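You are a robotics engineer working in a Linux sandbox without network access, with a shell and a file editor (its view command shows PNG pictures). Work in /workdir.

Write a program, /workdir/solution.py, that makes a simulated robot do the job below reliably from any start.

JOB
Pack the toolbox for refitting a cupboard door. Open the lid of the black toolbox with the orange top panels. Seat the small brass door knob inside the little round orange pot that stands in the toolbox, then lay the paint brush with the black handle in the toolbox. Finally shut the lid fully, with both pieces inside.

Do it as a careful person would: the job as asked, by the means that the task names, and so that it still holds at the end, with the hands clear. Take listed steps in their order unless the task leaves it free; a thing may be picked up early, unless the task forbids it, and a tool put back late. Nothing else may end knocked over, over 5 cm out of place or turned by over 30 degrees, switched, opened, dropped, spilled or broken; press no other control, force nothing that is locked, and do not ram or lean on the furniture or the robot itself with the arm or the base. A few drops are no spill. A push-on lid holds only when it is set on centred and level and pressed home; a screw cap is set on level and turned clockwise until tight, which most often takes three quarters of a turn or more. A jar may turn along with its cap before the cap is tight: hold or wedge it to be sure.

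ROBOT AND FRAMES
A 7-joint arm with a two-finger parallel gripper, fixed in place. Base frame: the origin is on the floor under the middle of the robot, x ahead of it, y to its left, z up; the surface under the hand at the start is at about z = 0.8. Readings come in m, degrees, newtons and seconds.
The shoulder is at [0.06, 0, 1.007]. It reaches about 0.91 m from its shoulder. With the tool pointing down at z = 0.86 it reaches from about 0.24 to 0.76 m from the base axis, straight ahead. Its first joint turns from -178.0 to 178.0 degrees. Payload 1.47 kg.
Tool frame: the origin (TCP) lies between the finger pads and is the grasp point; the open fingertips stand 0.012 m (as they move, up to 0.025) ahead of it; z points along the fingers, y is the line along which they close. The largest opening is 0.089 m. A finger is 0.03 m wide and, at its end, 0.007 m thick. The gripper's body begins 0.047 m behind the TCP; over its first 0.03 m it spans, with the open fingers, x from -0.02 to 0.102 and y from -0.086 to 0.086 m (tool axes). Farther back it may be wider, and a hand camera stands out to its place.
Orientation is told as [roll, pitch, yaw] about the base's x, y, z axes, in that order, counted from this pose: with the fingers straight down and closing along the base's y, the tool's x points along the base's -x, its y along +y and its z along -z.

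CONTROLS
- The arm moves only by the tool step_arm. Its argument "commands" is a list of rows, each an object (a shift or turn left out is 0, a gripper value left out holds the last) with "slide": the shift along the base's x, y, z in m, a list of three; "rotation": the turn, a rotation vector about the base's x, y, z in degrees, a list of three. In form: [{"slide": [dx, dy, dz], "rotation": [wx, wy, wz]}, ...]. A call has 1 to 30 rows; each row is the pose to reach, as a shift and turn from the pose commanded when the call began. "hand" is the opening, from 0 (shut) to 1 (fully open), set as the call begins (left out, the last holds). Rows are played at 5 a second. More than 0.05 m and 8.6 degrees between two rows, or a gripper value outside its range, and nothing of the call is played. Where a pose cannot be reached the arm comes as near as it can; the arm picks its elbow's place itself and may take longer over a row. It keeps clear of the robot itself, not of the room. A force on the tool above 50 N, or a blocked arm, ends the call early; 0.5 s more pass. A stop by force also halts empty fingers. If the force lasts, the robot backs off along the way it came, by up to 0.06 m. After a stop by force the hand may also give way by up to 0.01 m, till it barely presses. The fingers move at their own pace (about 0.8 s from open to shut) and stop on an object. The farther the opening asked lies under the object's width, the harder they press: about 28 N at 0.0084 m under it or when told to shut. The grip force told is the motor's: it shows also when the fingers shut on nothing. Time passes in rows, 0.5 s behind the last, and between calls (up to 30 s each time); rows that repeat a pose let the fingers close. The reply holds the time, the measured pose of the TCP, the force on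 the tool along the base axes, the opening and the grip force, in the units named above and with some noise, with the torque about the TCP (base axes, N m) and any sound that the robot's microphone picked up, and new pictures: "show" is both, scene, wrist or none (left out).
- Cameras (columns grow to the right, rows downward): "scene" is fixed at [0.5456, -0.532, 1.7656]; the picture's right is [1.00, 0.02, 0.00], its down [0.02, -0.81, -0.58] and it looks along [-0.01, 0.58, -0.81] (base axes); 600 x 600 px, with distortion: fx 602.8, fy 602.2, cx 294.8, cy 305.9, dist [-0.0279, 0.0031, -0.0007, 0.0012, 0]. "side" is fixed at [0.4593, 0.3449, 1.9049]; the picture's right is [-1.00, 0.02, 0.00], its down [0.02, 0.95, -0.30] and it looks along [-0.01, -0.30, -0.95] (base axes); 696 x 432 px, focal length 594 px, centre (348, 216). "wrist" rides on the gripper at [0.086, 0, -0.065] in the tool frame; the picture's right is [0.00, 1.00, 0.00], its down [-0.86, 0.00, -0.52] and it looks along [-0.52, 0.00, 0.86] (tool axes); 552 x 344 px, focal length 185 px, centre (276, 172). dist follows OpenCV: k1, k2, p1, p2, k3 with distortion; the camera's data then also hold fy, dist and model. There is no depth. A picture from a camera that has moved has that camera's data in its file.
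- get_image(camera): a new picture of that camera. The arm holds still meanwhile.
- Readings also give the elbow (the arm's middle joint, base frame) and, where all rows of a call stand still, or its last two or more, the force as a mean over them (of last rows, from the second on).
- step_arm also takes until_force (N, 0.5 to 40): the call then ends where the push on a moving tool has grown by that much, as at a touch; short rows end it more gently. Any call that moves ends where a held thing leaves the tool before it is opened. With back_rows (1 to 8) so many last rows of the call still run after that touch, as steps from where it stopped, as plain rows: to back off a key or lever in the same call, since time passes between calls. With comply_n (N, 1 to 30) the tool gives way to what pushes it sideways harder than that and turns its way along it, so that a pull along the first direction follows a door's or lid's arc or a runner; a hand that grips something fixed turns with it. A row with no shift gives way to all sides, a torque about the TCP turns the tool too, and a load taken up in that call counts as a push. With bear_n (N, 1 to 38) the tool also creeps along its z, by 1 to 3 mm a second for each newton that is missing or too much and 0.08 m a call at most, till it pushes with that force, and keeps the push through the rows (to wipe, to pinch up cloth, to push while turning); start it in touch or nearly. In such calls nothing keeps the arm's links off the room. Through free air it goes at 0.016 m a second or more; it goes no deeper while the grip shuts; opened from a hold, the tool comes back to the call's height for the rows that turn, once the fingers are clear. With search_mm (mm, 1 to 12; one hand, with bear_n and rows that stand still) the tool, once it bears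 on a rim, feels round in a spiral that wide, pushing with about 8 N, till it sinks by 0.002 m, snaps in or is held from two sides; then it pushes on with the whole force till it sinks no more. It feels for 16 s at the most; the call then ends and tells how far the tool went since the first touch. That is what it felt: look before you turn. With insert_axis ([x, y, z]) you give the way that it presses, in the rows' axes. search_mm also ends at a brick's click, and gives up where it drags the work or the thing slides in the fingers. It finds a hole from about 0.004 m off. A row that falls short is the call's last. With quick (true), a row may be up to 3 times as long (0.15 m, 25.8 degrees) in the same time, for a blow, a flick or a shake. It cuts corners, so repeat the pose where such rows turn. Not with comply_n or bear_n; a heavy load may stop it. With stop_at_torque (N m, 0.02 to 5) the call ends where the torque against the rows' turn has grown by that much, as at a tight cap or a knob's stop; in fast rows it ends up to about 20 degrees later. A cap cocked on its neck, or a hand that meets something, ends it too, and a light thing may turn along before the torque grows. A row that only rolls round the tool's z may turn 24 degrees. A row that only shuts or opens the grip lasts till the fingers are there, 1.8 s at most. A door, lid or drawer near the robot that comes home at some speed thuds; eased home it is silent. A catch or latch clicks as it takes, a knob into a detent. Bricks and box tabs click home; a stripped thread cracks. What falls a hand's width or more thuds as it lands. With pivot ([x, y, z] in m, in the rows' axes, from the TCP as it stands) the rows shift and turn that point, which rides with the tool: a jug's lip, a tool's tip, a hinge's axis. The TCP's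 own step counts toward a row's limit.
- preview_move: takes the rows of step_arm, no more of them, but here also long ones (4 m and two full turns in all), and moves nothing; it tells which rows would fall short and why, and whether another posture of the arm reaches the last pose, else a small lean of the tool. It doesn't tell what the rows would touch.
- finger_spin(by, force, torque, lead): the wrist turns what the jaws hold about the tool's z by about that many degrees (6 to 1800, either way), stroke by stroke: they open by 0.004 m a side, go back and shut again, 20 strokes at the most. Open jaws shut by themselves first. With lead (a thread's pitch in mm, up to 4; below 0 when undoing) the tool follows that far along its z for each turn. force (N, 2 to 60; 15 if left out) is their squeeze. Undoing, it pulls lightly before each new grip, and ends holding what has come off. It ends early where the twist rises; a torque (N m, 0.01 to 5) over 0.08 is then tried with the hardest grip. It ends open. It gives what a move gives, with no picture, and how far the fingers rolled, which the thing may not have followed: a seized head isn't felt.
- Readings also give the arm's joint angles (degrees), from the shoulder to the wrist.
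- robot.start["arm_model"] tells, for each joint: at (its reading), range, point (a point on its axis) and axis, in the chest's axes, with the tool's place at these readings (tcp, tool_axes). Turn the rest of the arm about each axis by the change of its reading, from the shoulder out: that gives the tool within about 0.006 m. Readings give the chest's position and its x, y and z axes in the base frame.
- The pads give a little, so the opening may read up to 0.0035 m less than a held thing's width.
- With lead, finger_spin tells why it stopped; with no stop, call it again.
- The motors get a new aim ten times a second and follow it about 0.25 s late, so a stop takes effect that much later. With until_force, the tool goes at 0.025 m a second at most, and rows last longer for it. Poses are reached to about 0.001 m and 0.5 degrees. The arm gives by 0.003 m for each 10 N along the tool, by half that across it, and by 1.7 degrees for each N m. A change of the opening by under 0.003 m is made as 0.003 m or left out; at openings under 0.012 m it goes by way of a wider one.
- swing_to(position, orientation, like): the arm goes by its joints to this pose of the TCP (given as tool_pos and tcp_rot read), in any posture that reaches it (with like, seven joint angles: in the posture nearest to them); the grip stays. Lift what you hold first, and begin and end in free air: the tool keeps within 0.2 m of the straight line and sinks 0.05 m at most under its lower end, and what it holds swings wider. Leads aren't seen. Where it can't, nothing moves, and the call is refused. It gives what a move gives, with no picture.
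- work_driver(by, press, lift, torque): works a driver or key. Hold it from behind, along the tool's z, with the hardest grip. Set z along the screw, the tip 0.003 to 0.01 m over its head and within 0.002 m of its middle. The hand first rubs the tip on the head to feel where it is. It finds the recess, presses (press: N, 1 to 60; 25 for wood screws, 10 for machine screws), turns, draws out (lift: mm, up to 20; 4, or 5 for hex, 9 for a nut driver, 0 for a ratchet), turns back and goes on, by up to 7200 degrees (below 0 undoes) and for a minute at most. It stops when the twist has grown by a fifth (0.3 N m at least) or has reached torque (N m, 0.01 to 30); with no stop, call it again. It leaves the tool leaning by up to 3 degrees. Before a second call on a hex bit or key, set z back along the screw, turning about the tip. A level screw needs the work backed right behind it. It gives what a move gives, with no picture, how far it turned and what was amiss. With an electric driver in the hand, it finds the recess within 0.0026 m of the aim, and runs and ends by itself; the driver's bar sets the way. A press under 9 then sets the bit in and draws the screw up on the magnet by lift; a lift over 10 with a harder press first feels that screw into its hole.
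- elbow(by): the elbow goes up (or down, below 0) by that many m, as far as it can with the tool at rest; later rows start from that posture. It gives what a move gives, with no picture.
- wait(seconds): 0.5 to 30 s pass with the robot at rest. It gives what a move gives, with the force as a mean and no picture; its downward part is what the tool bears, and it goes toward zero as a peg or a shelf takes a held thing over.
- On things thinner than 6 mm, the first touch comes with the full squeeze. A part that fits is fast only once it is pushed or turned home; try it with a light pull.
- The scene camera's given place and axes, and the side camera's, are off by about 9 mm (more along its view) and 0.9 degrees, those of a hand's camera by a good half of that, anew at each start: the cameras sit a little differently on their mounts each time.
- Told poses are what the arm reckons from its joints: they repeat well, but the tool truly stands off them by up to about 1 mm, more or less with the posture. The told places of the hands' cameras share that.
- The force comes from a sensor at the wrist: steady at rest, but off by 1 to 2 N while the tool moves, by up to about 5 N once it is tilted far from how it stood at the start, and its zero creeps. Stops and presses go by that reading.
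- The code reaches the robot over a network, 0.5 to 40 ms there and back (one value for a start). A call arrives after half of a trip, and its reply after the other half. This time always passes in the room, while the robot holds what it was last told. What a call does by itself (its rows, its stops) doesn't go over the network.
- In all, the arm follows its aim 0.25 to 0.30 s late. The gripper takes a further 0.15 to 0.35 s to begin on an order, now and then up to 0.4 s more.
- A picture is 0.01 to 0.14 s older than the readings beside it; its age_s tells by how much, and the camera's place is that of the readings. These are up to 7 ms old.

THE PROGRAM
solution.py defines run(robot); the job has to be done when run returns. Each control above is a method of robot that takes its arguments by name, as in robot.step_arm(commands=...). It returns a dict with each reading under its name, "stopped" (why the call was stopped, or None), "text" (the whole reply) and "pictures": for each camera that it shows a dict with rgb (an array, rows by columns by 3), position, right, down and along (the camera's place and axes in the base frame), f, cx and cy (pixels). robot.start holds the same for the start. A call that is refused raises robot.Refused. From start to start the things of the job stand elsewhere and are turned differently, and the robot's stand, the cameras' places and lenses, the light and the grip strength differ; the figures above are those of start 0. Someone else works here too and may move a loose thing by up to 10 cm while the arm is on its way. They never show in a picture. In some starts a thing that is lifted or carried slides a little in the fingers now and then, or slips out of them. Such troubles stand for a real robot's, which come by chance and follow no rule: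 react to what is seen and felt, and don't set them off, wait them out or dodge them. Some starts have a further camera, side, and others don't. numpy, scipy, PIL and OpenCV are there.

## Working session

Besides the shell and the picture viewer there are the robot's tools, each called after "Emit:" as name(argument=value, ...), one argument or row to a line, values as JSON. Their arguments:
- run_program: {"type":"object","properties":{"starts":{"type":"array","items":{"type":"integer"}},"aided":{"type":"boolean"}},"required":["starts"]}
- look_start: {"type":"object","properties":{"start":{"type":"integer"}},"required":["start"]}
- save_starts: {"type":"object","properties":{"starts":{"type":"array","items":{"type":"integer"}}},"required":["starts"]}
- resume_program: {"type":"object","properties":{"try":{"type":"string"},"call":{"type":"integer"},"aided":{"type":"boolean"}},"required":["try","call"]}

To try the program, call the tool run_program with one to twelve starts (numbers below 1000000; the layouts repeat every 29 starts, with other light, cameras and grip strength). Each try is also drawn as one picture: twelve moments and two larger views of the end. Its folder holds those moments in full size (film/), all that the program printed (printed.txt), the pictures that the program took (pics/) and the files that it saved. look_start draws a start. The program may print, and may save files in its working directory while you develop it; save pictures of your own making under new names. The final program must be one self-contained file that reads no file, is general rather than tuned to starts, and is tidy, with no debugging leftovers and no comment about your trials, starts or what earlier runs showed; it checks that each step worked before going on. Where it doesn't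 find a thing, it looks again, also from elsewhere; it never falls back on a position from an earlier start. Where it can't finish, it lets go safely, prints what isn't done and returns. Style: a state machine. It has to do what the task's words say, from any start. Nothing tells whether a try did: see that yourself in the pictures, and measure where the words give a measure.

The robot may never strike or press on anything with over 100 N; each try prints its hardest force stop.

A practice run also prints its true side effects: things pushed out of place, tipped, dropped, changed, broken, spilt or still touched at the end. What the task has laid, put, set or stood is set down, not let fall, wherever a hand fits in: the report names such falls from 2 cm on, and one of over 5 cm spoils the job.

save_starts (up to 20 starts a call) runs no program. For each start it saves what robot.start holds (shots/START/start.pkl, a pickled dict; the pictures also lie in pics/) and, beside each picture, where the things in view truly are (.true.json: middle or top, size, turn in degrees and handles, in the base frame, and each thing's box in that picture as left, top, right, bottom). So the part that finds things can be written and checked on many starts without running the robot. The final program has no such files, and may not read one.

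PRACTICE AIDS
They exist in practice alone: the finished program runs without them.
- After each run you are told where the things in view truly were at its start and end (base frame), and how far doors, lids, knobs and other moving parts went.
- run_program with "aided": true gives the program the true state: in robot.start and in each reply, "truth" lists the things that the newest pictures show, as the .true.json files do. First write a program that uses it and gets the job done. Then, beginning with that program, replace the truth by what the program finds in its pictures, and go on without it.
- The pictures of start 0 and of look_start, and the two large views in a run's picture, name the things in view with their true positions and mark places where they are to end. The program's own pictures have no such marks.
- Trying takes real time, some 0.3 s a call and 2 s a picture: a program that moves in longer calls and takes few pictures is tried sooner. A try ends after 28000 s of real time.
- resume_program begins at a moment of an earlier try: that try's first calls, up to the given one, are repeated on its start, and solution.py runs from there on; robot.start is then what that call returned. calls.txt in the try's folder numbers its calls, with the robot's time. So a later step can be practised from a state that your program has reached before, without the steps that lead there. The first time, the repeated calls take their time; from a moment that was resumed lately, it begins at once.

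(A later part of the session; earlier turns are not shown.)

View /workdir/my/m0.png

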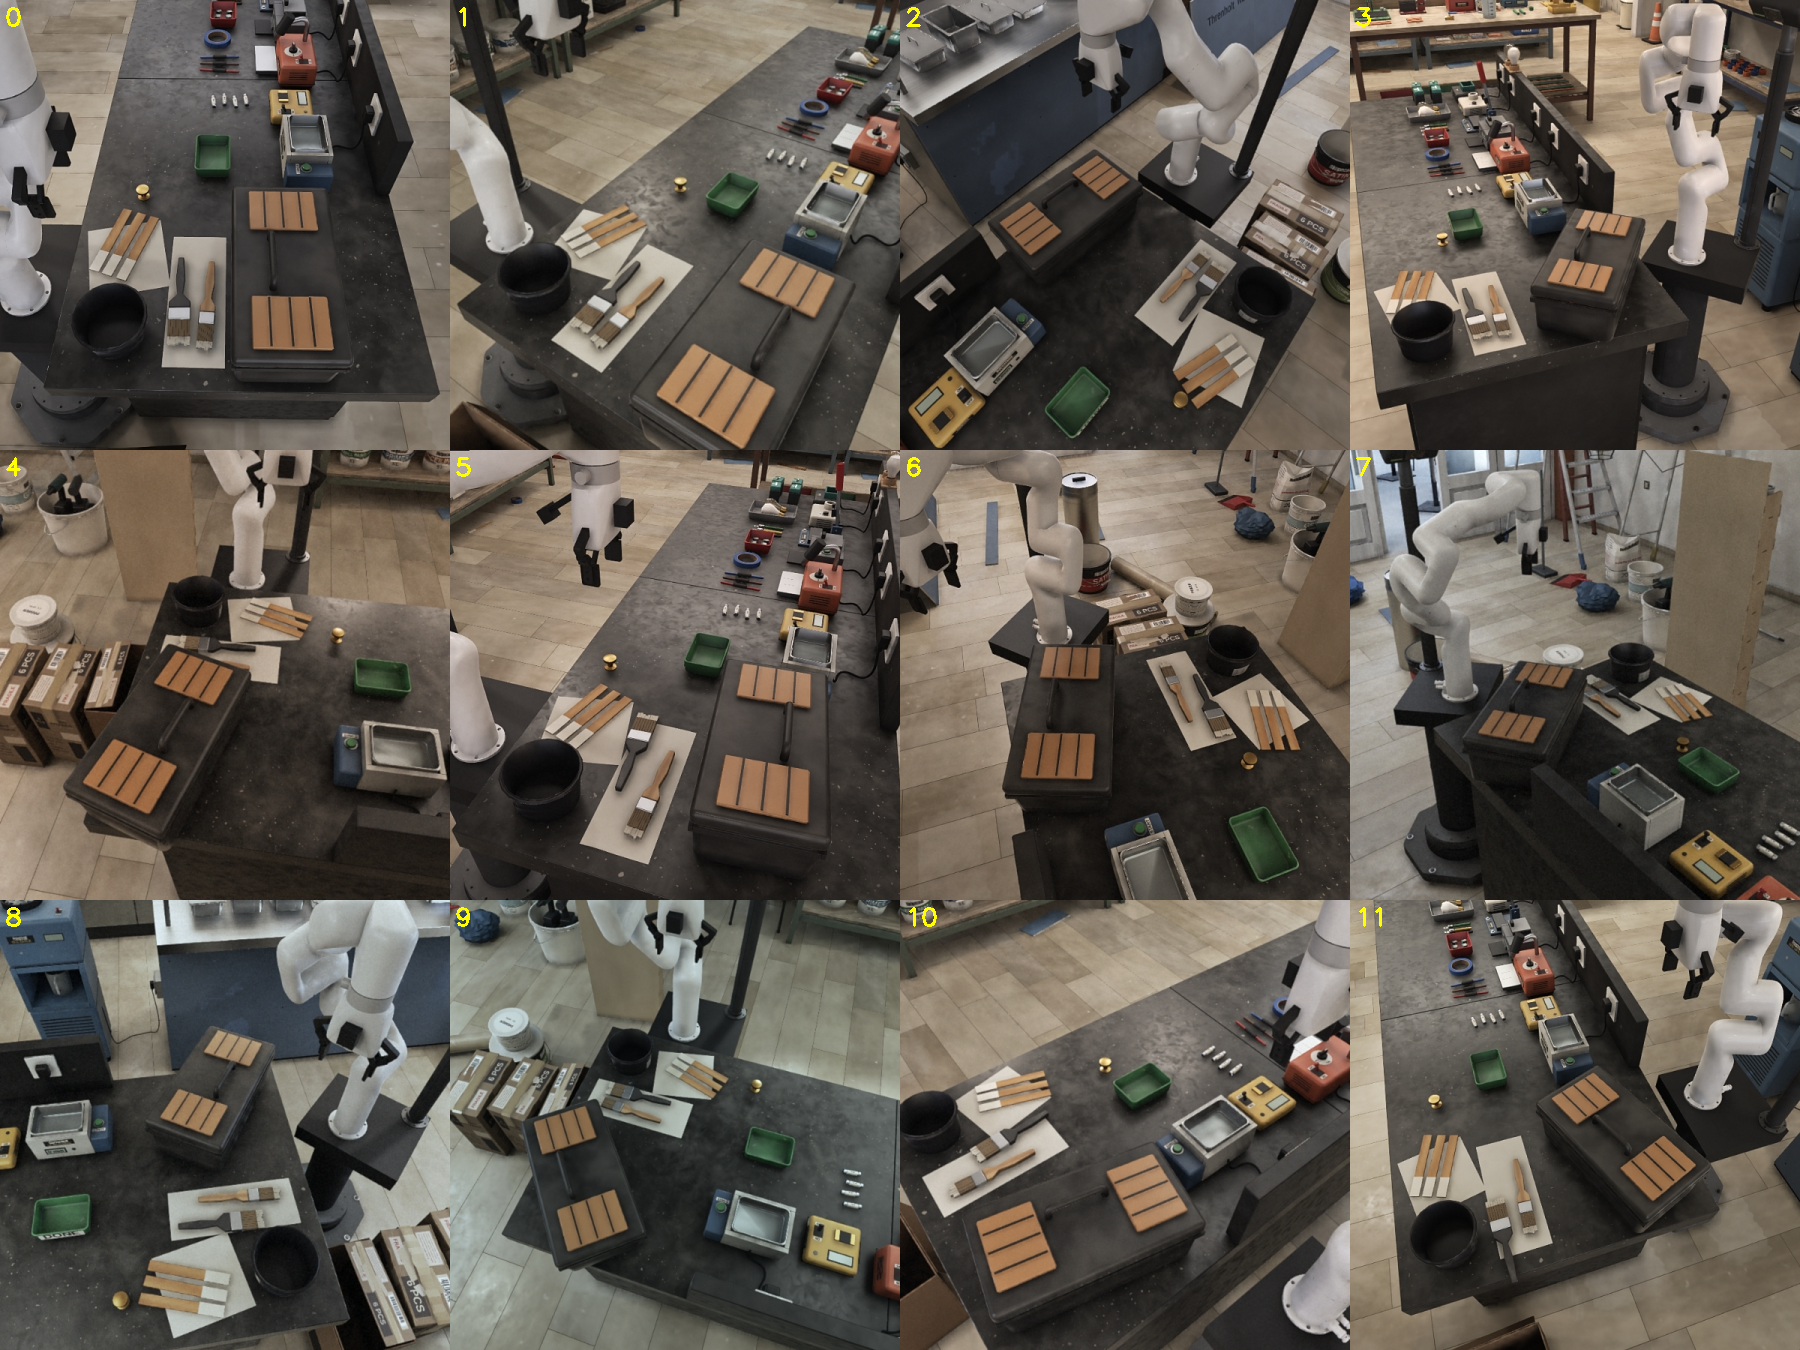

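View /workdir/my/m1.png

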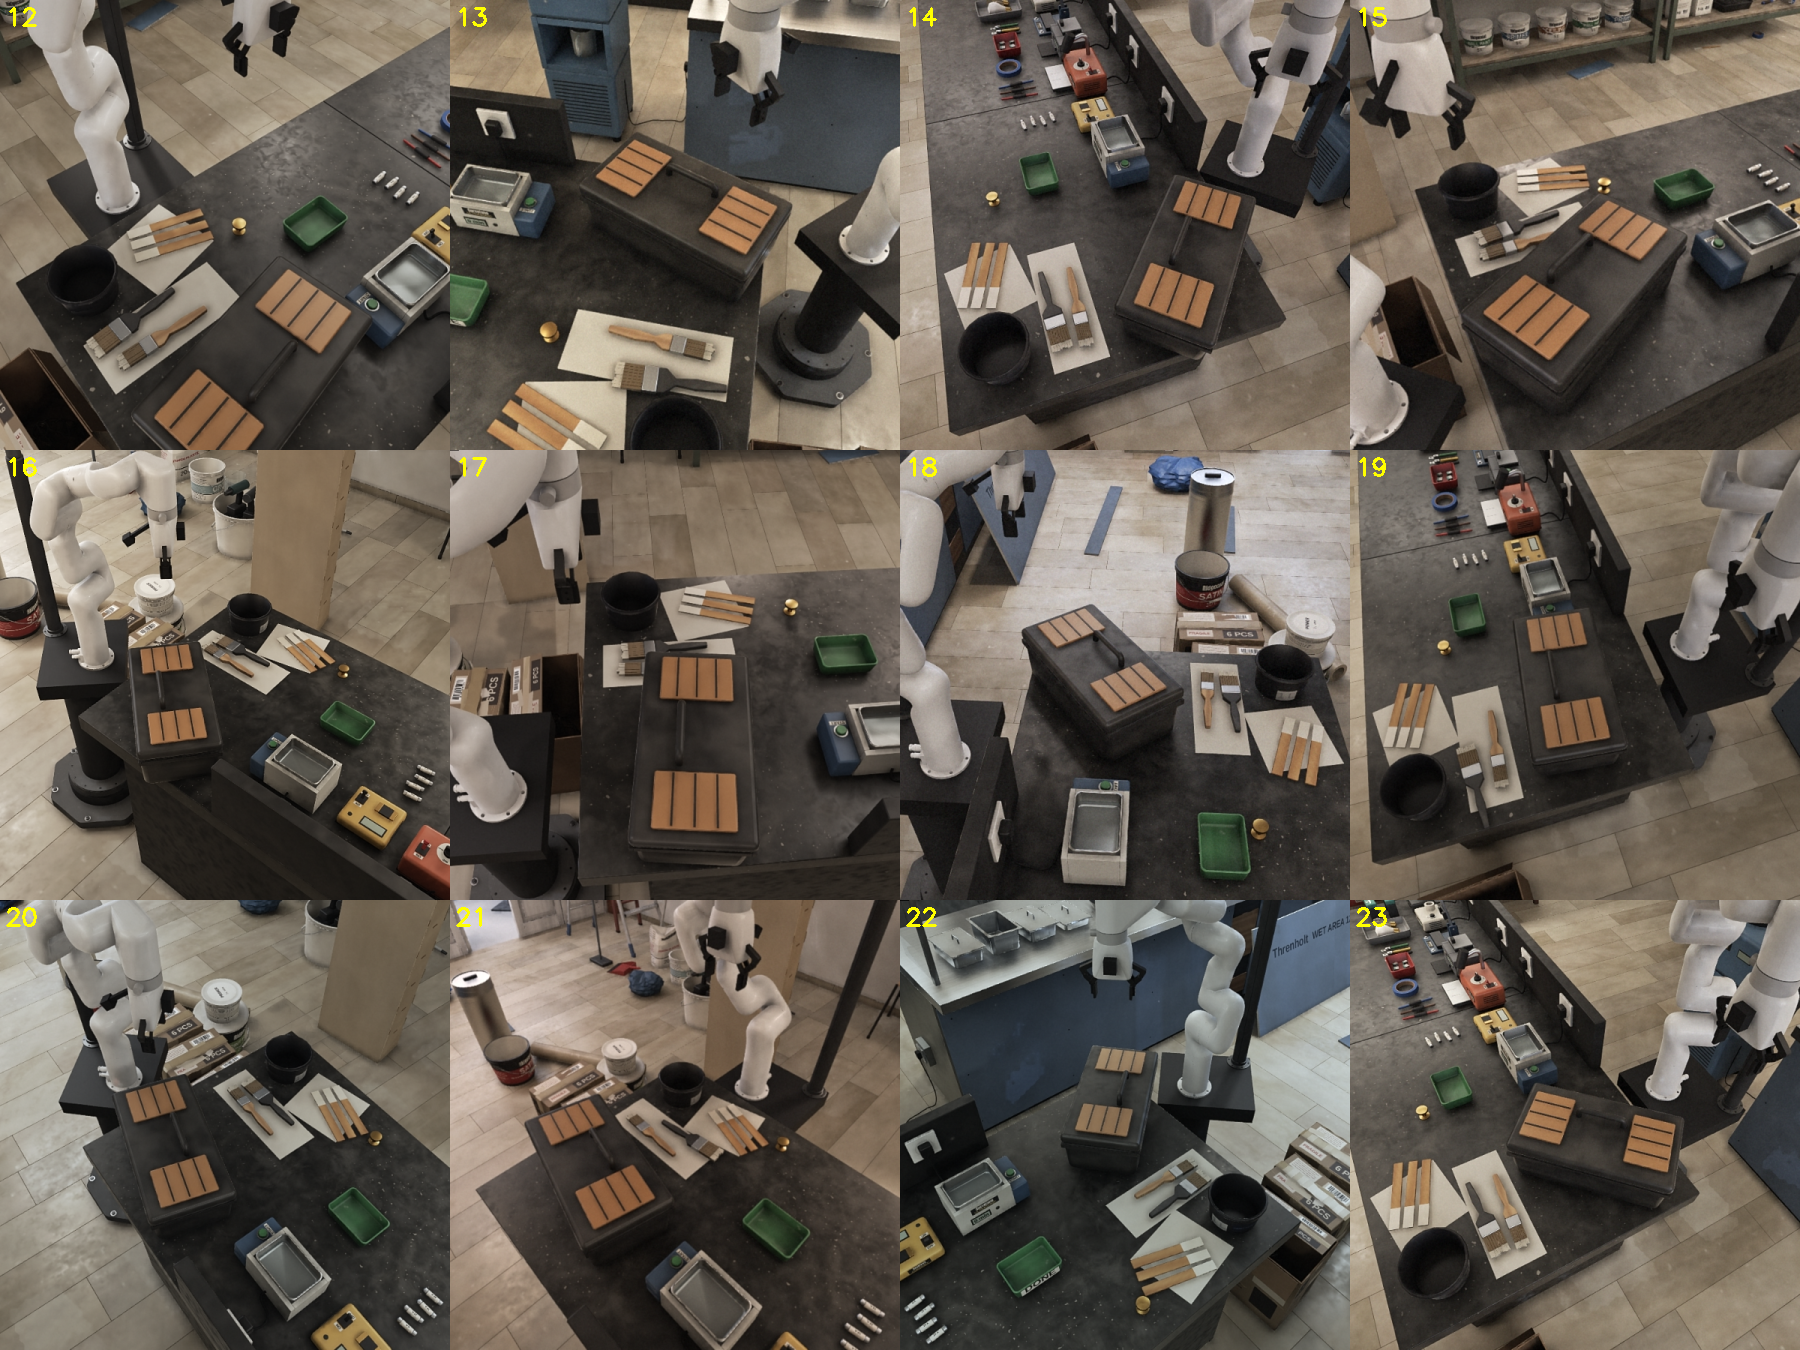

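```bash
cd /workdir && cat > my/truth.py <<'E'
import pickle, json, os, glob, numpy as np
def truth(s):
    T={}
    for f in glob.glob(f'/workdir/shots/{s}/pics/*.true.json'):
        for t in json.load(open(f))['things']: T[t['name']]=t
    return T
def start(s): return pickle.load(open(f'/workdir/shots/{s}/start.pkl','rb'))
ALL=sorted(int(x) for x in os.listdir('/workdir/shots') if os.path.exists(f'/workdir/shots/{x}/start.pkl'))
E
cd my && python3 -c "
from truth import *
for s in ALL:
    T=truth(s); d=start(s)
    b=T['toolbox']; l=T['toolbox lid']; k=T.get('cupboard knob'); p=T['paint brush']
    c=np.array(b['centre'][:2]); pv=np.array(l['pivot'][:2]); f=(c-pv)/np.linalg.norm(c-pv)
    sh=np.array([0.06,0]); r=c-sh
    ang=np.degrees(np.arctan2(f[1],f[0])-np.arctan2(r[1],r[0])); ang=(ang+180)%360-180
    print(s,len(d['pictures']),'box',c,'r %.2f'%np.linalg.norm(r),'front rel %4.0f'%ang,'knob',k['centre'][:2],'r %.2f'%np.linalg.norm(k['centre'][:2]-sh),'brush',p['centre'][:2],p['yaw'],'r %.2f'%np.linalg.norm(p['centre'][:2]-sh),b['size'],b['foot_top_z'], [n for n in T if n not in('toolbox','toolbox lid','cupboard knob','paint brush')])
"
```

```text
0 3 box [ 0.685 -0.025] r 0.63 front rel -178 knob [0.334, 0.272] r 0.39 brush [0.455, -0.041] -88.0 r 0.40 [0.426, 0.226, 0.115] [0.8, 0.915] ['paint kettle']
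1 3 box [ 0.798 -0.053] r 0.74 front rel    4 knob [0.373, 0.373] r 0.49 brush [0.455, -0.041] -88.0 r 0.40 [0.426, 0.226, 0.115] [0.8, 0.915] []
2 3 box [ 0.543 -0.104] r 0.49 front rel  -83 knob [0.741, 0.47] r 0.83 brush [0.459, 0.345] -178.0 r 0.53 [0.426, 0.226, 0.115] [0.8, 0.915] []
3 3 box [ 0.456 -0.179] r 0.43 front rel  -56 knob [0.441, -0.715] r 0.81 brush [0.698, -0.427] 47.0 r 0.77 [0.426, 0.226, 0.115] [0.8, 0.915] ['back box']
4 3 box [ 0.823 -0.092] r 0.77 front rel   81 knob [0.372, 0.298] r 0.43 brush [0.455, -0.041] -88.0 r 0.40 [0.426, 0.226, 0.115] [0.8, 0.915] ['stirring stick', 'paper sheet', 'paint kettle']
5 3 box [0.72  0.047] r 0.66 front rel   -0 knob [0.281, 0.301] r 0.37 brush [0.445, 0.041] 93.0 r 0.39 [0.426, 0.226, 0.115] [0.8, 0.915] ['stirring stick', 'paper sheet', 'paint kettle', 'paper strip']
6 3 box [ 0.357 -0.359] r 0.47 front rel -103 knob [0.799, -0.218] r 0.77 brush [0.649, -0.085] -49.0 r 0.60 [0.426, 0.226, 0.115] [0.8, 0.915] []
7 3 box [ 0.377 -0.323] r 0.45 front rel -143 knob [0.814, -0.298] r 0.81 brush [0.604, -0.045] 137.0 r 0.55 [0.426, 0.226, 0.115] [0.8, 0.915] ['back box']
8 3 box [ 0.315 -0.351] r 0.43 front rel  157 knob [0.898, -0.183] r 0.86 brush [0.606, -0.114] 132.0 r 0.56 [0.426, 0.226, 0.115] [0.8, 0.915] []
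9 3 box [ 0.821 -0.068] r 0.76 front rel  -45 knob [0.298, 0.324] r 0.40 brush [0.455, -0.041] -88.0 r 0.40 [0.426, 0.226, 0.115] [0.8, 0.915] []
10 3 box [0.43 0.33] r 0.50 front rel  -53 knob [0.863, -0.028] r 0.80 brush [0.806, 0.308] 94.0 r 0.81 [0.426, 0.226, 0.115] [0.8, 0.915] ['ultrasonic bath plug', 'ultrasonic bath start button']
11 3 box [0.455 0.173] r 0.43 front rel   -3 knob [0.914, -0.182] r 0.87 brush [0.804, 0.306] -89.0 r 0.80 [0.426, 0.226, 0.115] [0.8, 0.915] []
12 3 box [ 0.731 -0.072] r 0.67 front rel   17 knob [0.404, 0.161] r 0.38 brush [0.446, -0.179] -87.0 r 0.43 [0.426, 0.226, 0.115] [0.8, 0.915] []
13 3 box [ 0.456 -0.255] r 0.47 front rel -125 knob [0.838, -0.188] r 0.80 brush [0.687, 0.033] -41.0 r 0.63 [0.426, 0.226, 0.115] [0.8, 0.915] []
14 3 box [ 0.6   -0.021] r 0.54 front rel  -83 knob [0.62, -0.629] r 0.84 brush [0.839, -0.286] 47.0 r 0.83 [0.426, 0.226, 0.115] [0.8, 0.915] []
15 3 box [ 0.364 -0.315] r 0.44 front rel  118 knob [0.787, -0.238] r 0.76 brush [0.569, -0.08] 137.0 r 0.52 [0.426, 0.226, 0.115] [0.8, 0.915] []
16 3 box [ 0.323 -0.391] r 0.47 front rel -119 knob [0.887, -0.214] r 0.85 brush [0.569, -0.08] 137.0 r 0.52 [0.426, 0.226, 0.115] [0.8, 0.915] []
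17 3 box [0.495 0.003] r 0.44 front rel  173 knob [0.814, 0.458] r 0.88 brush [0.459, 0.345] -178.0 r 0.53 [0.426, 0.226, 0.115] [0.8, 0.915] []
18 3 box [0.438 0.185] r 0.42 front rel   10 knob [0.815, -0.212] r 0.78 brush [0.795, 0.191] 92.0 r 0.76 [0.426, 0.226, 0.115] [0.8, 0.915] []
19 3 box [0.513 0.119] r 0.47 front rel  -21 knob [0.819, -0.157] r 0.78 brush [0.799, 0.287] -85.0 r 0.79 [0.426, 0.226, 0.115] [0.8, 0.915] []
20 3 box [ 0.32  -0.356] r 0.44 front rel   82 knob [0.894, -0.178] r 0.85 brush [0.569, -0.08] 137.0 r 0.52 [0.426, 0.226, 0.115] [0.8, 0.915] []
21 3 box [ 0.754 -0.003] r 0.69 front rel  168 knob [0.269, 0.261] r 0.33 brush [0.446, 0.044] 96.0 r 0.39 [0.426, 0.226, 0.115] [0.8, 0.915] []
22 3 box [ 0.334 -0.264] r 0.38 front rel  130 knob [0.944, -0.12] r 0.89 brush [0.604, -0.045] 137.0 r 0.55 [0.426, 0.226, 0.115] [0.8, 0.915] []
23 3 box [0.45 0.17] r 0.43 front rel -158 knob [0.84, -0.208] r 0.81 brush [0.795, 0.191] 92.0 r 0.76 [0.426, 0.226, 0.115] [0.8, 0.915] []
24 3 box [0.802 0.044] r 0.74 front rel    9 knob [0.259, 0.253] r 0.32 brush [0.455, -0.041] -88.0 r 0.40 [0.426, 0.226, 0.115] [0.8, 0.915] ['paint kettle']
25 3 box [ 0.591 -0.15 ] r 0.55 front rel  -33 knob [0.561, -0.648] r 0.82 brush [0.677, -0.475] -124.0 r 0.78 [0.426, 0.226, 0.115] [0.8, 0.915] []
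26 3 box [ 0.841 -0.037] r 0.78 front rel   81 knob [0.333, 0.298] r 0.40 brush [0.455, -0.041] -88.0 r 0.40 [0.426, 0.226, 0.115] [0.8, 0.915] []
27 3 box [ 0.118 -0.526] r 0.53 front rel  -99 knob [0.345, -0.676] r 0.73 brush [0.395, -0.459] 92.0 r 0.57 [0.426, 0.226, 0.115] [0.8, 0.915] []
28 3 box [ 0.61  -0.011] r 0.55 front rel  -79 knob [0.688, -0.605] r 0.87 brush [0.839, -0.286] 47.0 r 0.83 [0.426, 0.226, 0.115] [0.8, 0.915] ['back box']
29 3 box [ 0.685 -0.025] r 0.63 front rel -178 knob [0.334, 0.272] r 0.39 brush [0.455, -0.041] -88.0 r 0.40 [0.426, 0.226, 0.115] [0.8, 0.915] []
30 3 box [ 0.798 -0.053] r 0.74 front rel    4 knob [0.373, 0.373] r 0.49 brush [0.455, -0.041] -88.0 r 0.40 [0.426, 0.226, 0.115] [0.8, 0.915] []
32 3 box [ 0.456 -0.179] r 0.43 front rel  -56 knob [0.441, -0.715] r 0.81 brush [0.698, -0.427] 47.0 r 0.77 [0.426, 0.226, 0.115] [0.8, 0.915] ['back box', 'ultrasonic bath start button']
33 3 box [ 0.823 -0.092] r 0.77 front rel   81 knob [0.372, 0.298] r 0.43 brush [0.455, -0.041] -88.0 r 0.40 [0.426, 0.226, 0.115] [0.8, 0.915] ['paint kettle']
34 3 box [0.72  0.047] r 0.66 front rel   -0 knob [0.281, 0.301] r 0.37 brush [0.445, 0.041] 93.0 r 0.39 [0.426, 0.226, 0.115] [0.8, 0.915] ['paint kettle']
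35 3 box [ 0.357 -0.359] r 0.47 front rel -103 knob [0.799, -0.218] r 0.77 brush [0.649, -0.085] -49.0 r 0.60 [0.426, 0.226, 0.115] [0.8, 0.915] []
36 3 box [ 0.377 -0.323] r 0.45 front rel -143 knob [0.814, -0.298] r 0.81 brush [0.604, -0.045] 137.0 r 0.55 [0.426, 0.226, 0.115] [0.8, 0.915] []
37 3 box [ 0.315 -0.351] r 0.43 front rel  157 knob [0.898, -0.183] r 0.86 brush [0.606, -0.114] 132.0 r 0.56 [0.426, 0.226, 0.115] [0.8, 0.915] []
38 3 box [ 0.821 -0.068] r 0.76 front rel  -45 knob [0.298, 0.324] r 0.40 brush [0.455, -0.041] -88.0 r 0.40 [0.426, 0.226, 0.115] [0.8, 0.915] ['paint kettle']
39 3 box [0.43 0.33] r 0.50 front rel  -53 knob [0.863, -0.028] r 0.80 brush [0.805, 0.308] 94.0 r 0.81 [0.426, 0.226, 0.115] [0.8, 0.915] ['ultrasonic bath plug']
```

```bash
cd /workdir/my && cat > kin0.py <<'E'
from truth import *
from scipy.spatial.transform import Rotation as Rot
np.set_printoptions(precision=4,suppress=True,linewidth=150)
def zero(m):
    P=np.array(m['point']);A=np.array(m['axis']);A/=np.linalg.norm(A,axis=1)[:,None]
    tcp=np.array(m['tcp']);T=np.array(m['tool_axes'])
    q=np.radians(m['at'])
    R=np.eye(3);t=np.zeros(3);P2=[];A2=[]
    for i in range(7):
        p=R@P[i]+t;a=R@A[i];P2.append(p);A2.append(a)
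        Ri=Rot.from_rotvec(-a*q[i]).as_matrix()
        R=Ri@R;t=Ri@(t-p)+p
    return np.array(P2),np.array(A2),R@tcp+t,(R@T.T)
for s in (0,1,6,27):
    m=start(s)['arm_model']
    print(m['at'],m['range'])
    for x in zero(m): print(x)
E
python3 kin0.py; python3 -c "
from truth import *
for s in ALL: 
    d=start(s); print(s,d['joint angles'],d['elbow'],d['pictures']['wrist']['f'],d['pictures']['side']['position'],d['pictures']['side']['rgb'].shape, 'dist' in d['pictures']['wrist'])
" | head -30
```

```text
[-93.14, -38.56, 31.26, 87.77, 23.03, 124.31, 125.7] [[-175.0, 175.0], [-116.0, 118.0], [-175.0, 175.0], [-3.0, 181.0], [-175.0, 175.0], [-95.0, 178.0], [-175.0, 175.0]]
[[ 0.06    0.      0.    ]
 [ 0.06    0.      0.    ]
 [ 0.06   -0.      0.293 ]
 [ 0.1125 -0.      0.293 ]
 [ 0.035  -0.      0.6354]
 [ 0.035  -0.      0.6354]
 [-0.041  -0.      0.7324]]
[[ 0.      0.      1.    ]
 [ 0.      1.      0.    ]
 [-0.     -0.0001  1.    ]
 [ 0.0001  1.      0.0001]
 [ 0.     -0.0001  1.    ]
 [ 0.0002  1.      0.0001]
 [ 0.0001 -0.0002  1.    ]]
[-0.041  -0.0001  0.8822]
[[-1.     -0.0001  0.0001]
 [ 0.0001 -1.     -0.0002]
 [ 0.0001 -0.0002  1.    ]]
[66.48, -31.9, -26.66, 85.58, -16.37, 122.42, -145.51] [[-175.0, 175.0], [-116.0, 118.0], [-175.0, 175.0], [-3.0, 181.0], [-175.0, 175.0], [-95.0, 178.0], [-175.0, 175.0]]
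[[ 0.06    0.      0.    ]
 [ 0.06    0.      0.    ]
 [ 0.0599 -0.      0.293 ]
 [ 0.1124 -0.      0.293 ]
 [ 0.0349  0.      0.6355]
 [ 0.0349  0.      0.6355]
 [-0.041   0.0001  0.7326]]
[[ 0.      0.      1.    ]
 [ 0.      1.      0.    ]
 [-0.0001 -0.      1.    ]
 [ 0.0002  1.     -0.    ]
 [-0.      0.0001  1.    ]
 [ 0.0002  1.     -0.0001]
 [-0.0001  0.0001  1.    ]]
[-0.041   0.      0.8824]
[[-1.     -0.0003 -0.0001]
 [ 0.0003 -1.      0.0001]
 [-0.0001  0.0001  1.    ]]
[-86.09, -12.83, 0.05, 91.49, 0.04, 101.32, 94.0] [[-175.0, 175.0], [-116.0, 118.0], [-175.0, 175.0], [-3.0, 181.0], [-175.0, 175.0], [-95.0, 178.0], [-175.0, 175.0]]
[[ 0.06    0.      0.    ]
 [ 0.06    0.      0.    ]
 [ 0.06    0.      0.293 ]
 [ 0.1125 -0.      0.2929]
 [ 0.0351 -0.      0.6354]
 [ 0.0351 -0.      0.6354]
 [-0.0409  0.0001  0.7324]]
[[ 0.      0.      1.    ]
 [-0.      1.      0.    ]
 [ 0.0001  0.      1.    ]
 [ 0.      1.     -0.    ]
 [ 0.0001  0.      1.    ]
 [ 0.      1.     -0.0001]
 [ 0.      0.0001  1.    ]]
[-0.041   0.0001  0.8822]
[[-1.      0.      0.    ]
 [-0.     -1.      0.0001]
 [ 0.      0.0001  1.    ]]
[-54.08, -11.55, -4.62, 79.59, -0.94, 111.96, 120.99] [[-175.0, 175.0], [-116.0, 118.0], [-175.0, 175.0], [-3.0, 181.0], [-175.0, 175.0], [-95.0, 178.0], [-175.0, 175.0]]
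[[ 0.06    0.      0.    ]
 [ 0.06    0.      0.    ]
 [ 0.06    0.      0.293 ]
 [ 0.1125 -0.      0.293 ]
 [ 0.0349 -0.      0.6355]
 [ 0.0349 -0.      0.6355]
 [-0.041  -0.      0.7324]]
[[ 0.      0.      1.    ]
 [ 0.0001  1.      0.    ]
 [-0.0001 -0.      1.    ]
 [ 0.      1.     -0.    ]
 [-0.0001 -0.      1.    ]
 [ 0.      1.      0.    ]
 [-0.0002 -0.      1.    ]]
[-0.041   0.      0.8822]
[[-1.     -0.0001 -0.0002]
 [ 0.0001 -1.     -0.    ]
 [-0.0002 -0.      1.    ]]
0 [-93.1, -38.6, 31.3, 87.8, 23.0, 124.3, 125.7] [0.095, 0.1459, 1.2644] 185.4 [0.4593 0.3449 1.9049] (432, 696, 3) False
1 [66.5, -31.9, -26.7, 85.6, -16.4, 122.4, -145.5] [0.0362, -0.1149, 1.281] 185.4 [0.6137 0.049  1.9879] (432, 696, 3) False
2 [-126.0, -54.2, 41.0, 84.1, 45.7, 132.0, 115.3] [0.2139, 0.153, 1.2111] 185.4 [0.3823 0.2759 1.9747] (432, 696, 3) False
3 [63.6, -29.4, -27.7, 80.1, -16.4, 125.4, -150.6] [0.036, -0.1031, 1.285] 185.4 [ 0.4821 -0.3043  1.9794] (432, 696, 3) False
4 [73.3, -31.7, -32.7, 98.3, -17.4, 108.3, -141.0] [0.0541, -0.1199, 1.2791] 185.4 [ 0.8232 -0.2306  1.988 ] (432, 696, 3) False
5 [84.4, -33.1, -40.6, 93.2, -22.6, 111.5, -139.7] [0.082, -0.1291, 1.2739] 185.4 [0.7275 0.3056 1.8937] (432, 696, 3) False
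6 [-86.1, -12.8, 0.0, 91.5, 0.0, 101.3, 94.0] [0.0589, 0.0139, 1.304] 185.4 [ 0.3393 -0.2813  1.9375] (432, 696, 3) False
7 [71.1, -44.8, -28.9, 104.1, -22.0, 115.2, -140.2] [0.0269, -0.173, 1.247] 185.4 [ 0.6205 -0.1598  1.9188] (432, 696, 3) False
8 [80.5, -52.9, -31.8, 101.1, -30.1, 123.2, -137.6] [0.0529, -0.209, 1.219] 185.4 [ 0.5547 -0.3143  2.0134] (432, 696, 3) False
9 [103.6, -46.0, -32.3, 82.6, -32.2, 133.9, -123.7] [0.1299, -0.1679, 1.242] 185.4 [ 0.7218 -0.201   2.0425] (432, 696, 3) False
10 [95.3, -47.5, -31.7, 80.9, -34.4, 136.4, -133.9] [0.1051, -0.1818, 1.238] 185.4 [0.6269 0.1333 1.9538] (432, 696, 3) False
11 [68.1, -29.9, -26.7, 82.3, -15.6, 123.8, -144.4] [0.0429, -0.1061, 1.284] 185.4 [ 0.8539 -0.0107  1.9559] (432, 696, 3) False
12 [37.1, -7.3, 0.2, 77.4, 0.0, 109.8, -142.6] [0.072, 0.0089, 1.304] 185.4 [0.3348 0.0675 1.9092] (432, 696, 3) False
13 [-41.6, -12.1, 9.7, 89.8, 2.1, 102.1, 148.4] [0.058, 0.0138, 1.3041] 185.4 [ 0.3339 -0.2348  2.2474] (432, 696, 3) False
14 [94.0, -39.8, -41.7, 86.9, -30.0, 121.3, -137.2] [0.1061, -0.1539, 1.257] 185.4 [ 0.4449 -0.3402  1.9654] (432, 696, 3) False
15 [-83.1, -43.2, 29.4, 100.2, 22.2, 117.3, 129.8] [0.0659, 0.1688, 1.2519] 185.4 [ 0.7003 -0.2561  1.8856] (432, 696, 3) False
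16 [-32.5, -14.1, -4.4, 81.7, -1.1, 112.4, 142.8] [0.04, 0.0081, 1.304] 185.4 [ 0.5534 -0.6208  1.9421] (432, 696, 3) False
17 [66.3, -29.1, -21.2, 87.6, -11.6, 119.3, -138.2] [0.037, -0.0991, 1.287] 185.4 [0.6246 0.2263 1.9907] (432, 696, 3) False
18 [60.0, -12.9, 0.5, 83.4, 0.1, 109.5, -119.4] [0.0529, -0.0121, 1.3039] 185.4 [ 0.5018 -0.1163  1.9696] (432, 696, 3) False
19 [57.5, -8.2, 1.6, 71.5, 0.3, 116.7, -120.9] [0.064, 0.009, 1.304] 185.4 [ 0.5864 -0.2324  1.9353] (432, 696, 3) False
20 [-24.2, -18.9, -16.5, 90.5, -5.5, 107.6, 138.5] [0.0109, 0.0059, 1.3] 185.4 [0.7015 0.1062 2.2804] (432, 696, 3) False
21 [96.8, -48.0, -31.9, 86.8, -31.8, 131.8, -128.3] [0.11, -0.1829, 1.236] 185.4 [0.4749 0.1802 1.998 ] (432, 696, 3) False
22 [-49.1, -13.2, 0.1, 81.6, 0.0, 111.7, 131.0] [0.0499, 0.012, 1.3039] 185.4 [0.7249 0.0144 1.975 ] (432, 696, 3) False
23 [57.5, -12.9, 0.5, 82.8, 0.1, 110.1, -121.9] [0.052, -0.012, 1.3039] 185.4 [0.6389 0.0605 1.9755] (432, 696, 3) False
24 [-40.5, -12.2, 9.9, 76.5, 2.3, 115.5, 150.2] [0.0571, 0.014, 1.304] 185.4 [0.3382 0.1245 2.0314] (432, 696, 3) False
25 [-89.3, -41.2, 32.7, 81.6, 28.4, 131.3, 136.2] [0.0869, 0.1599, 1.2559] 185.4 [ 0.7398 -0.2495  2.2857] (432, 696, 3) False
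26 [100.8, -38.5, -44.8, 81.5, -31.8, 123.4, -135.8] [0.125, -0.1439, 1.259] 185.4 [ 0.7382 -0.1125  2.0275] (432, 696, 3) False
27 [-54.1, -11.6, -4.6, 79.6, -0.9, 112.0, 121.0] [0.0521, 0.004, 1.3049] 185.4 [-0.1093 -0.4327  1.8089] (432, 696, 3) False
28 [47.6, -11.9, -6.4, 76.3, -1.5, 115.5, -139.2] [0.0579, -0.011, 1.304] 185.4 [ 0.6336 -0.2239  2.0226] (432, 696, 3) False
29 [45.4, -14.7, 0.1, 84.5, 0.0, 110.1, -134.3] [0.0431, -0.017, 1.3039] 185.4 [ 0.3505 -0.0354  1.9518] (432, 696, 3) False
```

```bash
cd /workdir && cat > my/lib.py <<'E'
import numpy as np, cv2, pickle
from scipy.spatial.transform import Rotation as Rot
np.set_printoptions(precision=4,suppress=True,linewidth=170)
R0=np.diag([-1.,1,-1])
def rpy2R(r): return Rot.from_euler('xyz',r,degrees=True).as_matrix()@R0
def R2rpy(R): return Rot.from_matrix(R@R0.T).as_euler('xyz',degrees=True)
def unit(v): v=np.array(v,float); return v/np.linalg.norm(v)
def frame(z,x):
    z=unit(z); x=np.array(x,float); x=unit(x-z*(x@z)); return np.column_stack([x,np.cross(z,x),z])
def rot(a,deg): return Rot.from_rotvec(unit(a)*np.radians(deg)).as_matrix()
class Rob:
    def __init__(s,robot):
        s.r=robot; s.last=robot.start; s.sync(); s.n=0
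    def sync(s):
        s.p=np.array(s.last['tool_pos']); s.R=rpy2R(s.last['tcp_rot'])
    def log(s,tag=''):
        l=s.last
        print(tag,'t',l['t'],'p',l['tool_pos'],'r',l['tcp_rot'],'F',l['wrist_force'],'T',l['ft_torque'],'w',l['width'],l['grasp_force'],'q',l['joint angles'],'STOP' if l['stopped'] else '',l['stopped'] or '')
    def path(s,poses,step=0.04,ang=7,**kw):
        pts=[];p,R=s.p,s.R
        for p1,R1 in poses:
            p1=np.array(p1,float);rv=Rot.from_matrix(R1@R.T).as_rotvec()
            n=max(1,int(np.ceil(max(np.linalg.norm(p1-p)/step,np.degrees(np.linalg.norm(rv))/ang))))
            for i in range(1,n+1): pts.append((p+(p1-p)*i/n,Rot.from_rotvec(rv*i/n).as_matrix()@R))
            p,R=p1,R1
        for k in range(0,len(pts),30):
            ch=pts[k:k+30]
            rows=[{'slide':(a-s.p).tolist(),'rotation':Rot.from_matrix(b@s.R.T).as_rotvec(degrees=True).tolist()} for a,b in ch]
            s.last=s.r.step_arm(commands=rows,**kw)
            if s.last['stopped']: s.sync(); break
            s.p,s.R=ch[-1]
        return s.last
    def move(s,p,R=None,**kw): return s.path([(p,s.R if R is None else R)],**kw)
    def hand(s,v,n=1):
        s.last=s.r.step_arm(commands=[{}]*n,hand=v); return s.last
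    def swing(s,p,R,like=None):
        kw={} if like is None else {'like':list(map(float,like))}
        s.last=s.r.swing_to(position=list(map(float,p)),orientation=R2rpy(R).tolist(),**kw)
        s.p,s.R=np.array(p,float),R
        return s.last
    def pic(s,c='wrist'):
        r=s.r.get_image(camera=c); return r
def things(r): return {t['name']:t for t in r['truth']} if isinstance(r['truth'],list) else r['truth']
E
cat > solution.py <<'E'
import sys,os
sys.path.insert(0,'/workdir/my')
from lib import *
def run(robot):
    print(os.getcwd(), robot.start.keys()); print(robot.start['truth'])
    b=Rob(robot); T=things(robot.start); L=T['toolbox lid']
    h=np.array(L['handles'][0]); pv=np.array(L['pivot']); ax=unit(L['axis']); up=np.array([0,0,1.])
    f=np.cross(up,ax); 
    if f@(h-pv)<0: f=-f
    R=frame(-up,ax)
    b.swing(h+up*0.15,R); b.log('above'); print(b.last['text'])
    r=b.pic(); print(r['text']); print(r.keys())
    b.move(h+up*0.05); b.log(); b.pic()
    R=frame(-up,f)
    b.swing(h+up*0.08+f*0.05,frame(-up,-f)); b.log(); b.pic()
    b.swing(h+up*0.10+f*0.12,frame(-up,f)); b.log(); b.pic()
    b.move(h-up*0.03+f*0.14); b.log(); b.pic(); b.pic('scene'); b.pic('side')
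    b.move(h+up*0.10+f*0.12); 
    R=frame(-up,ax)
    b.swing(h+up*0.08,R); b.log('above')
    b.move(h,until_force=5); b.log('down'); print(b.last['text']); b.pic()
    b.hand(0); b.log('grip'); print(b.last['text']); b.pic()
    for a in range(5,46,5):
        Q=rot(ax,a)
        b.move(pv+Q@(h-pv),Q@R); b.log(str(a))
    r=b.pic('scene'); print(things(r)['toolbox lid']); b.pic()
    b.hand(0.7); b.log('rel'); print(b.last['text'])
    r=b.pic('scene'); print(things(r)['toolbox lid'])
    b.move(b.p-b.R[:,2]*0.05)
    r=b.pic('scene'); print(things(r)['toolbox lid'])
E
```

```text
(no output)
```

Emit:
run_program(
  starts=[17],
  aided=true,
)

```text
start 17: the program ran to its end; ended at 29 s after 33 calls; force stops 0; side effects: none; picture: runs/003_start17/film.png
truly, at the start (base frame, m): toolbox lid middle [0.495, 0.003, 0.935], turned to -0.0 degrees (shut 0.0, open 105.0); cupboard knob middle [0.814, 0.458, 0.817], turned 165.0 degrees; paint brush middle [0.459, 0.345, 0.808], turned -178.0 degrees; toolbox middle [0.495, 0.003, 0.857], turned -97.0 degrees
truly, at the end (base frame, m): toolbox lid middle [0.494, 0.003, 0.935], turned to -0.0 degrees (shut 0.0, open 105.0); cupboard knob middle [0.814, 0.458, 0.817], turned 165.0 degrees; paint brush middle [0.459, 0.345, 0.808], turned -178.0 degrees; toolbox middle [0.495, 0.003, 0.857], turned -97.0 degrees; ultrasonic bath start button middle [0.813, 0.03, 0.881], slid to -0.0 (shut 0.0, open 0.004); paint brush middle [0.449, 0.28, 0.808], turned 177.0 degrees; paper strip middle [0.47, 0.307, 0.8], its own corners [[0.64, 0.239, 0.8], [0.64, 0.374, 0.8], [0.3, 0.375, 0.8], [0.3, 0.24, 0.8]], 100% lying open; ultrasonic bath middle [0.895, 0.02, 0.855], turned -180.0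 degrees
truly, parts that move: toolbox lid turns from 0 (shut) to 105 (open) degrees: -0 at the start, -0 to 41 on the way, -0 at the end; ultrasonic bath start button slides from 0 (shut) to 4 (open) mm: -0 at the start, -0 to -0 on the way, -0 at the end
08, 0.09, -0.03] w 0.0157 28.0 q [-18.4, -3.2, 18.0, 113.2, 2.1, 79.9, -83.9]  
15 t 21.6 p [0.4849, 0.0044, 1.0126] r [-15.2, -0.1, -97.1] F [-4.0, 0.3, -0.7] T [-0.01, 0.15, 0.0] w 0.0157 28.0 q [-18.1, 2.8, 18.2, 104.5, 0.9, 88.0, -82.8]  
20 t 22.4 p [0.4939, 0.0032, 1.0231] r [-20.3, -0.2, -97.1] F [-3.8, -0.2, -0.1] T [-0.16, 0.14, -0.01] w 0.0157 27.9 q [-17.5, 9.2, 18.4, 95.2, -0.2, 96.1, -81.7]  
25 t 23.1 p [0.503, 0.002, 1.0323] r [-25.1, -0.2, -97.1] F [-3.5, 0.4, -1.5] T [-0.2, 0.26, 0.01] w 0.0157 27.7 q [-16.5, 15.8, 18.4, 85.7, -1.1, 104.1, -80.6]  
30 t 23.9 p [0.5143, 0.0008, 1.0416] r [-30.4, -0.1, -97.1] F [-2.7, -0.5, -1.7] T [-0.2, 0.26, 0.03] w 0.0157 27.9 q [-14.9, 24.1, 18.3, 73.5, -2.1, 113.6, -79.3]  
35 t 24.6 p [0.5251, -0.0008, 1.049] r [-35.0, -0.1, -97.1] F [-3.2, -1.0, 0.2] T [-0.16, 0.19, 0.0] w 0.0157 28.1 q [-12.9, 32.6, 18.0, 60.3, -3.0, 122.9, -78.3]  
40 t 25.4 p [0.5366, -0.0022, 1.056] r [-39.7, -0.1, -97.1] F [-1.9, -1.4, -0.6] T [-0.21, 0.07, 0.04] w 0.0157 28.1 q [-9.1, 45.5, 17.2, 38.7, -4.4, 136.1, -77.5]  
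45 t 26.2 p [0.5393, -0.0025, 1.0575] r [-40.7, -0.1, -97.1] F [-1.4, -0.7, -0.9] T [-0.02, 0.05, -0.03] w 0.0157 28.1 q [-6.7, 52.2, 15.9, 26.4, -4.8, 142.4, -77.8]  
{'name': 'toolbox lid', 'centre': [0.534, -0.002, 1.006], 'handles': [[0.54, -0.002, 1.057]], 'moves': 'turns', 'axis': [0.13, 0.99, 0.0], 'pivot': [0.608, -0.011, 0.917], 'now': 41.0, 'shut_open': [0.0, 105.0]}
rel t 27.7 p [0.5393, -0.0021, 1.0574] r [-40.8, -0.1, -97.1] F [0.0, 0.3, -0.6] T [-0.04, 0.1, 0.01] w 0.0621 0.1 q [-6.7, 52.3, 15.9, 26.3, -4.7, 142.5, -77.8]  
t: 27.7
tool_pos: [0.5393, -0.0021, 1.0574]
tcp_rot: [-40.8, -0.1, -97.1]
wrist_force: [0.0, 0.3, -0.6]
mean force: [-0.53, 0.03, -0.65]
ft_torque: [-0.04, 0.1, 0.01]
width: 0.0621
grasp_force: 0.1
joint angles: [-6.7, 52.3, 15.9, 26.3, -4.7, 142.5, -77.8]
elbow: [0.3219, -0.0159, 1.1459]
joints allow a turn about the tool's z of: [260.0, -100.0]
chest position: [-0.0, -0.0002, 1.0071]
chest axes: [[1.0, 0.0, 0.0], [0.0, 1.0, 0.0], [0.0, 0.0, 1.0]]
heard: thud
{'name': 'toolbox lid', 'centre': [0.494, 0.003, 0.935], 'handles': [[0.465, 0.007, 0.978]], 'moves': 'turns', 'axis': [0.13, 0.99, 0.0], 'pivot': [0.608, -0.011, 0.917], 'now': -0.0, 'shut_open': [0.0, 105.0]}
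{'name': 'toolbox lid', 'centre': [0.494, 0.003, 0.935], 'handles': [[0.465, 0.007, 0.978]], 'moves': 'turns', 'axis': [0.13, 0.99, 0.0], 'pivot': [0.608, -0.011, 0.917], 'now': -0.0, 'shut_open': [0.0, 105.0]}
```

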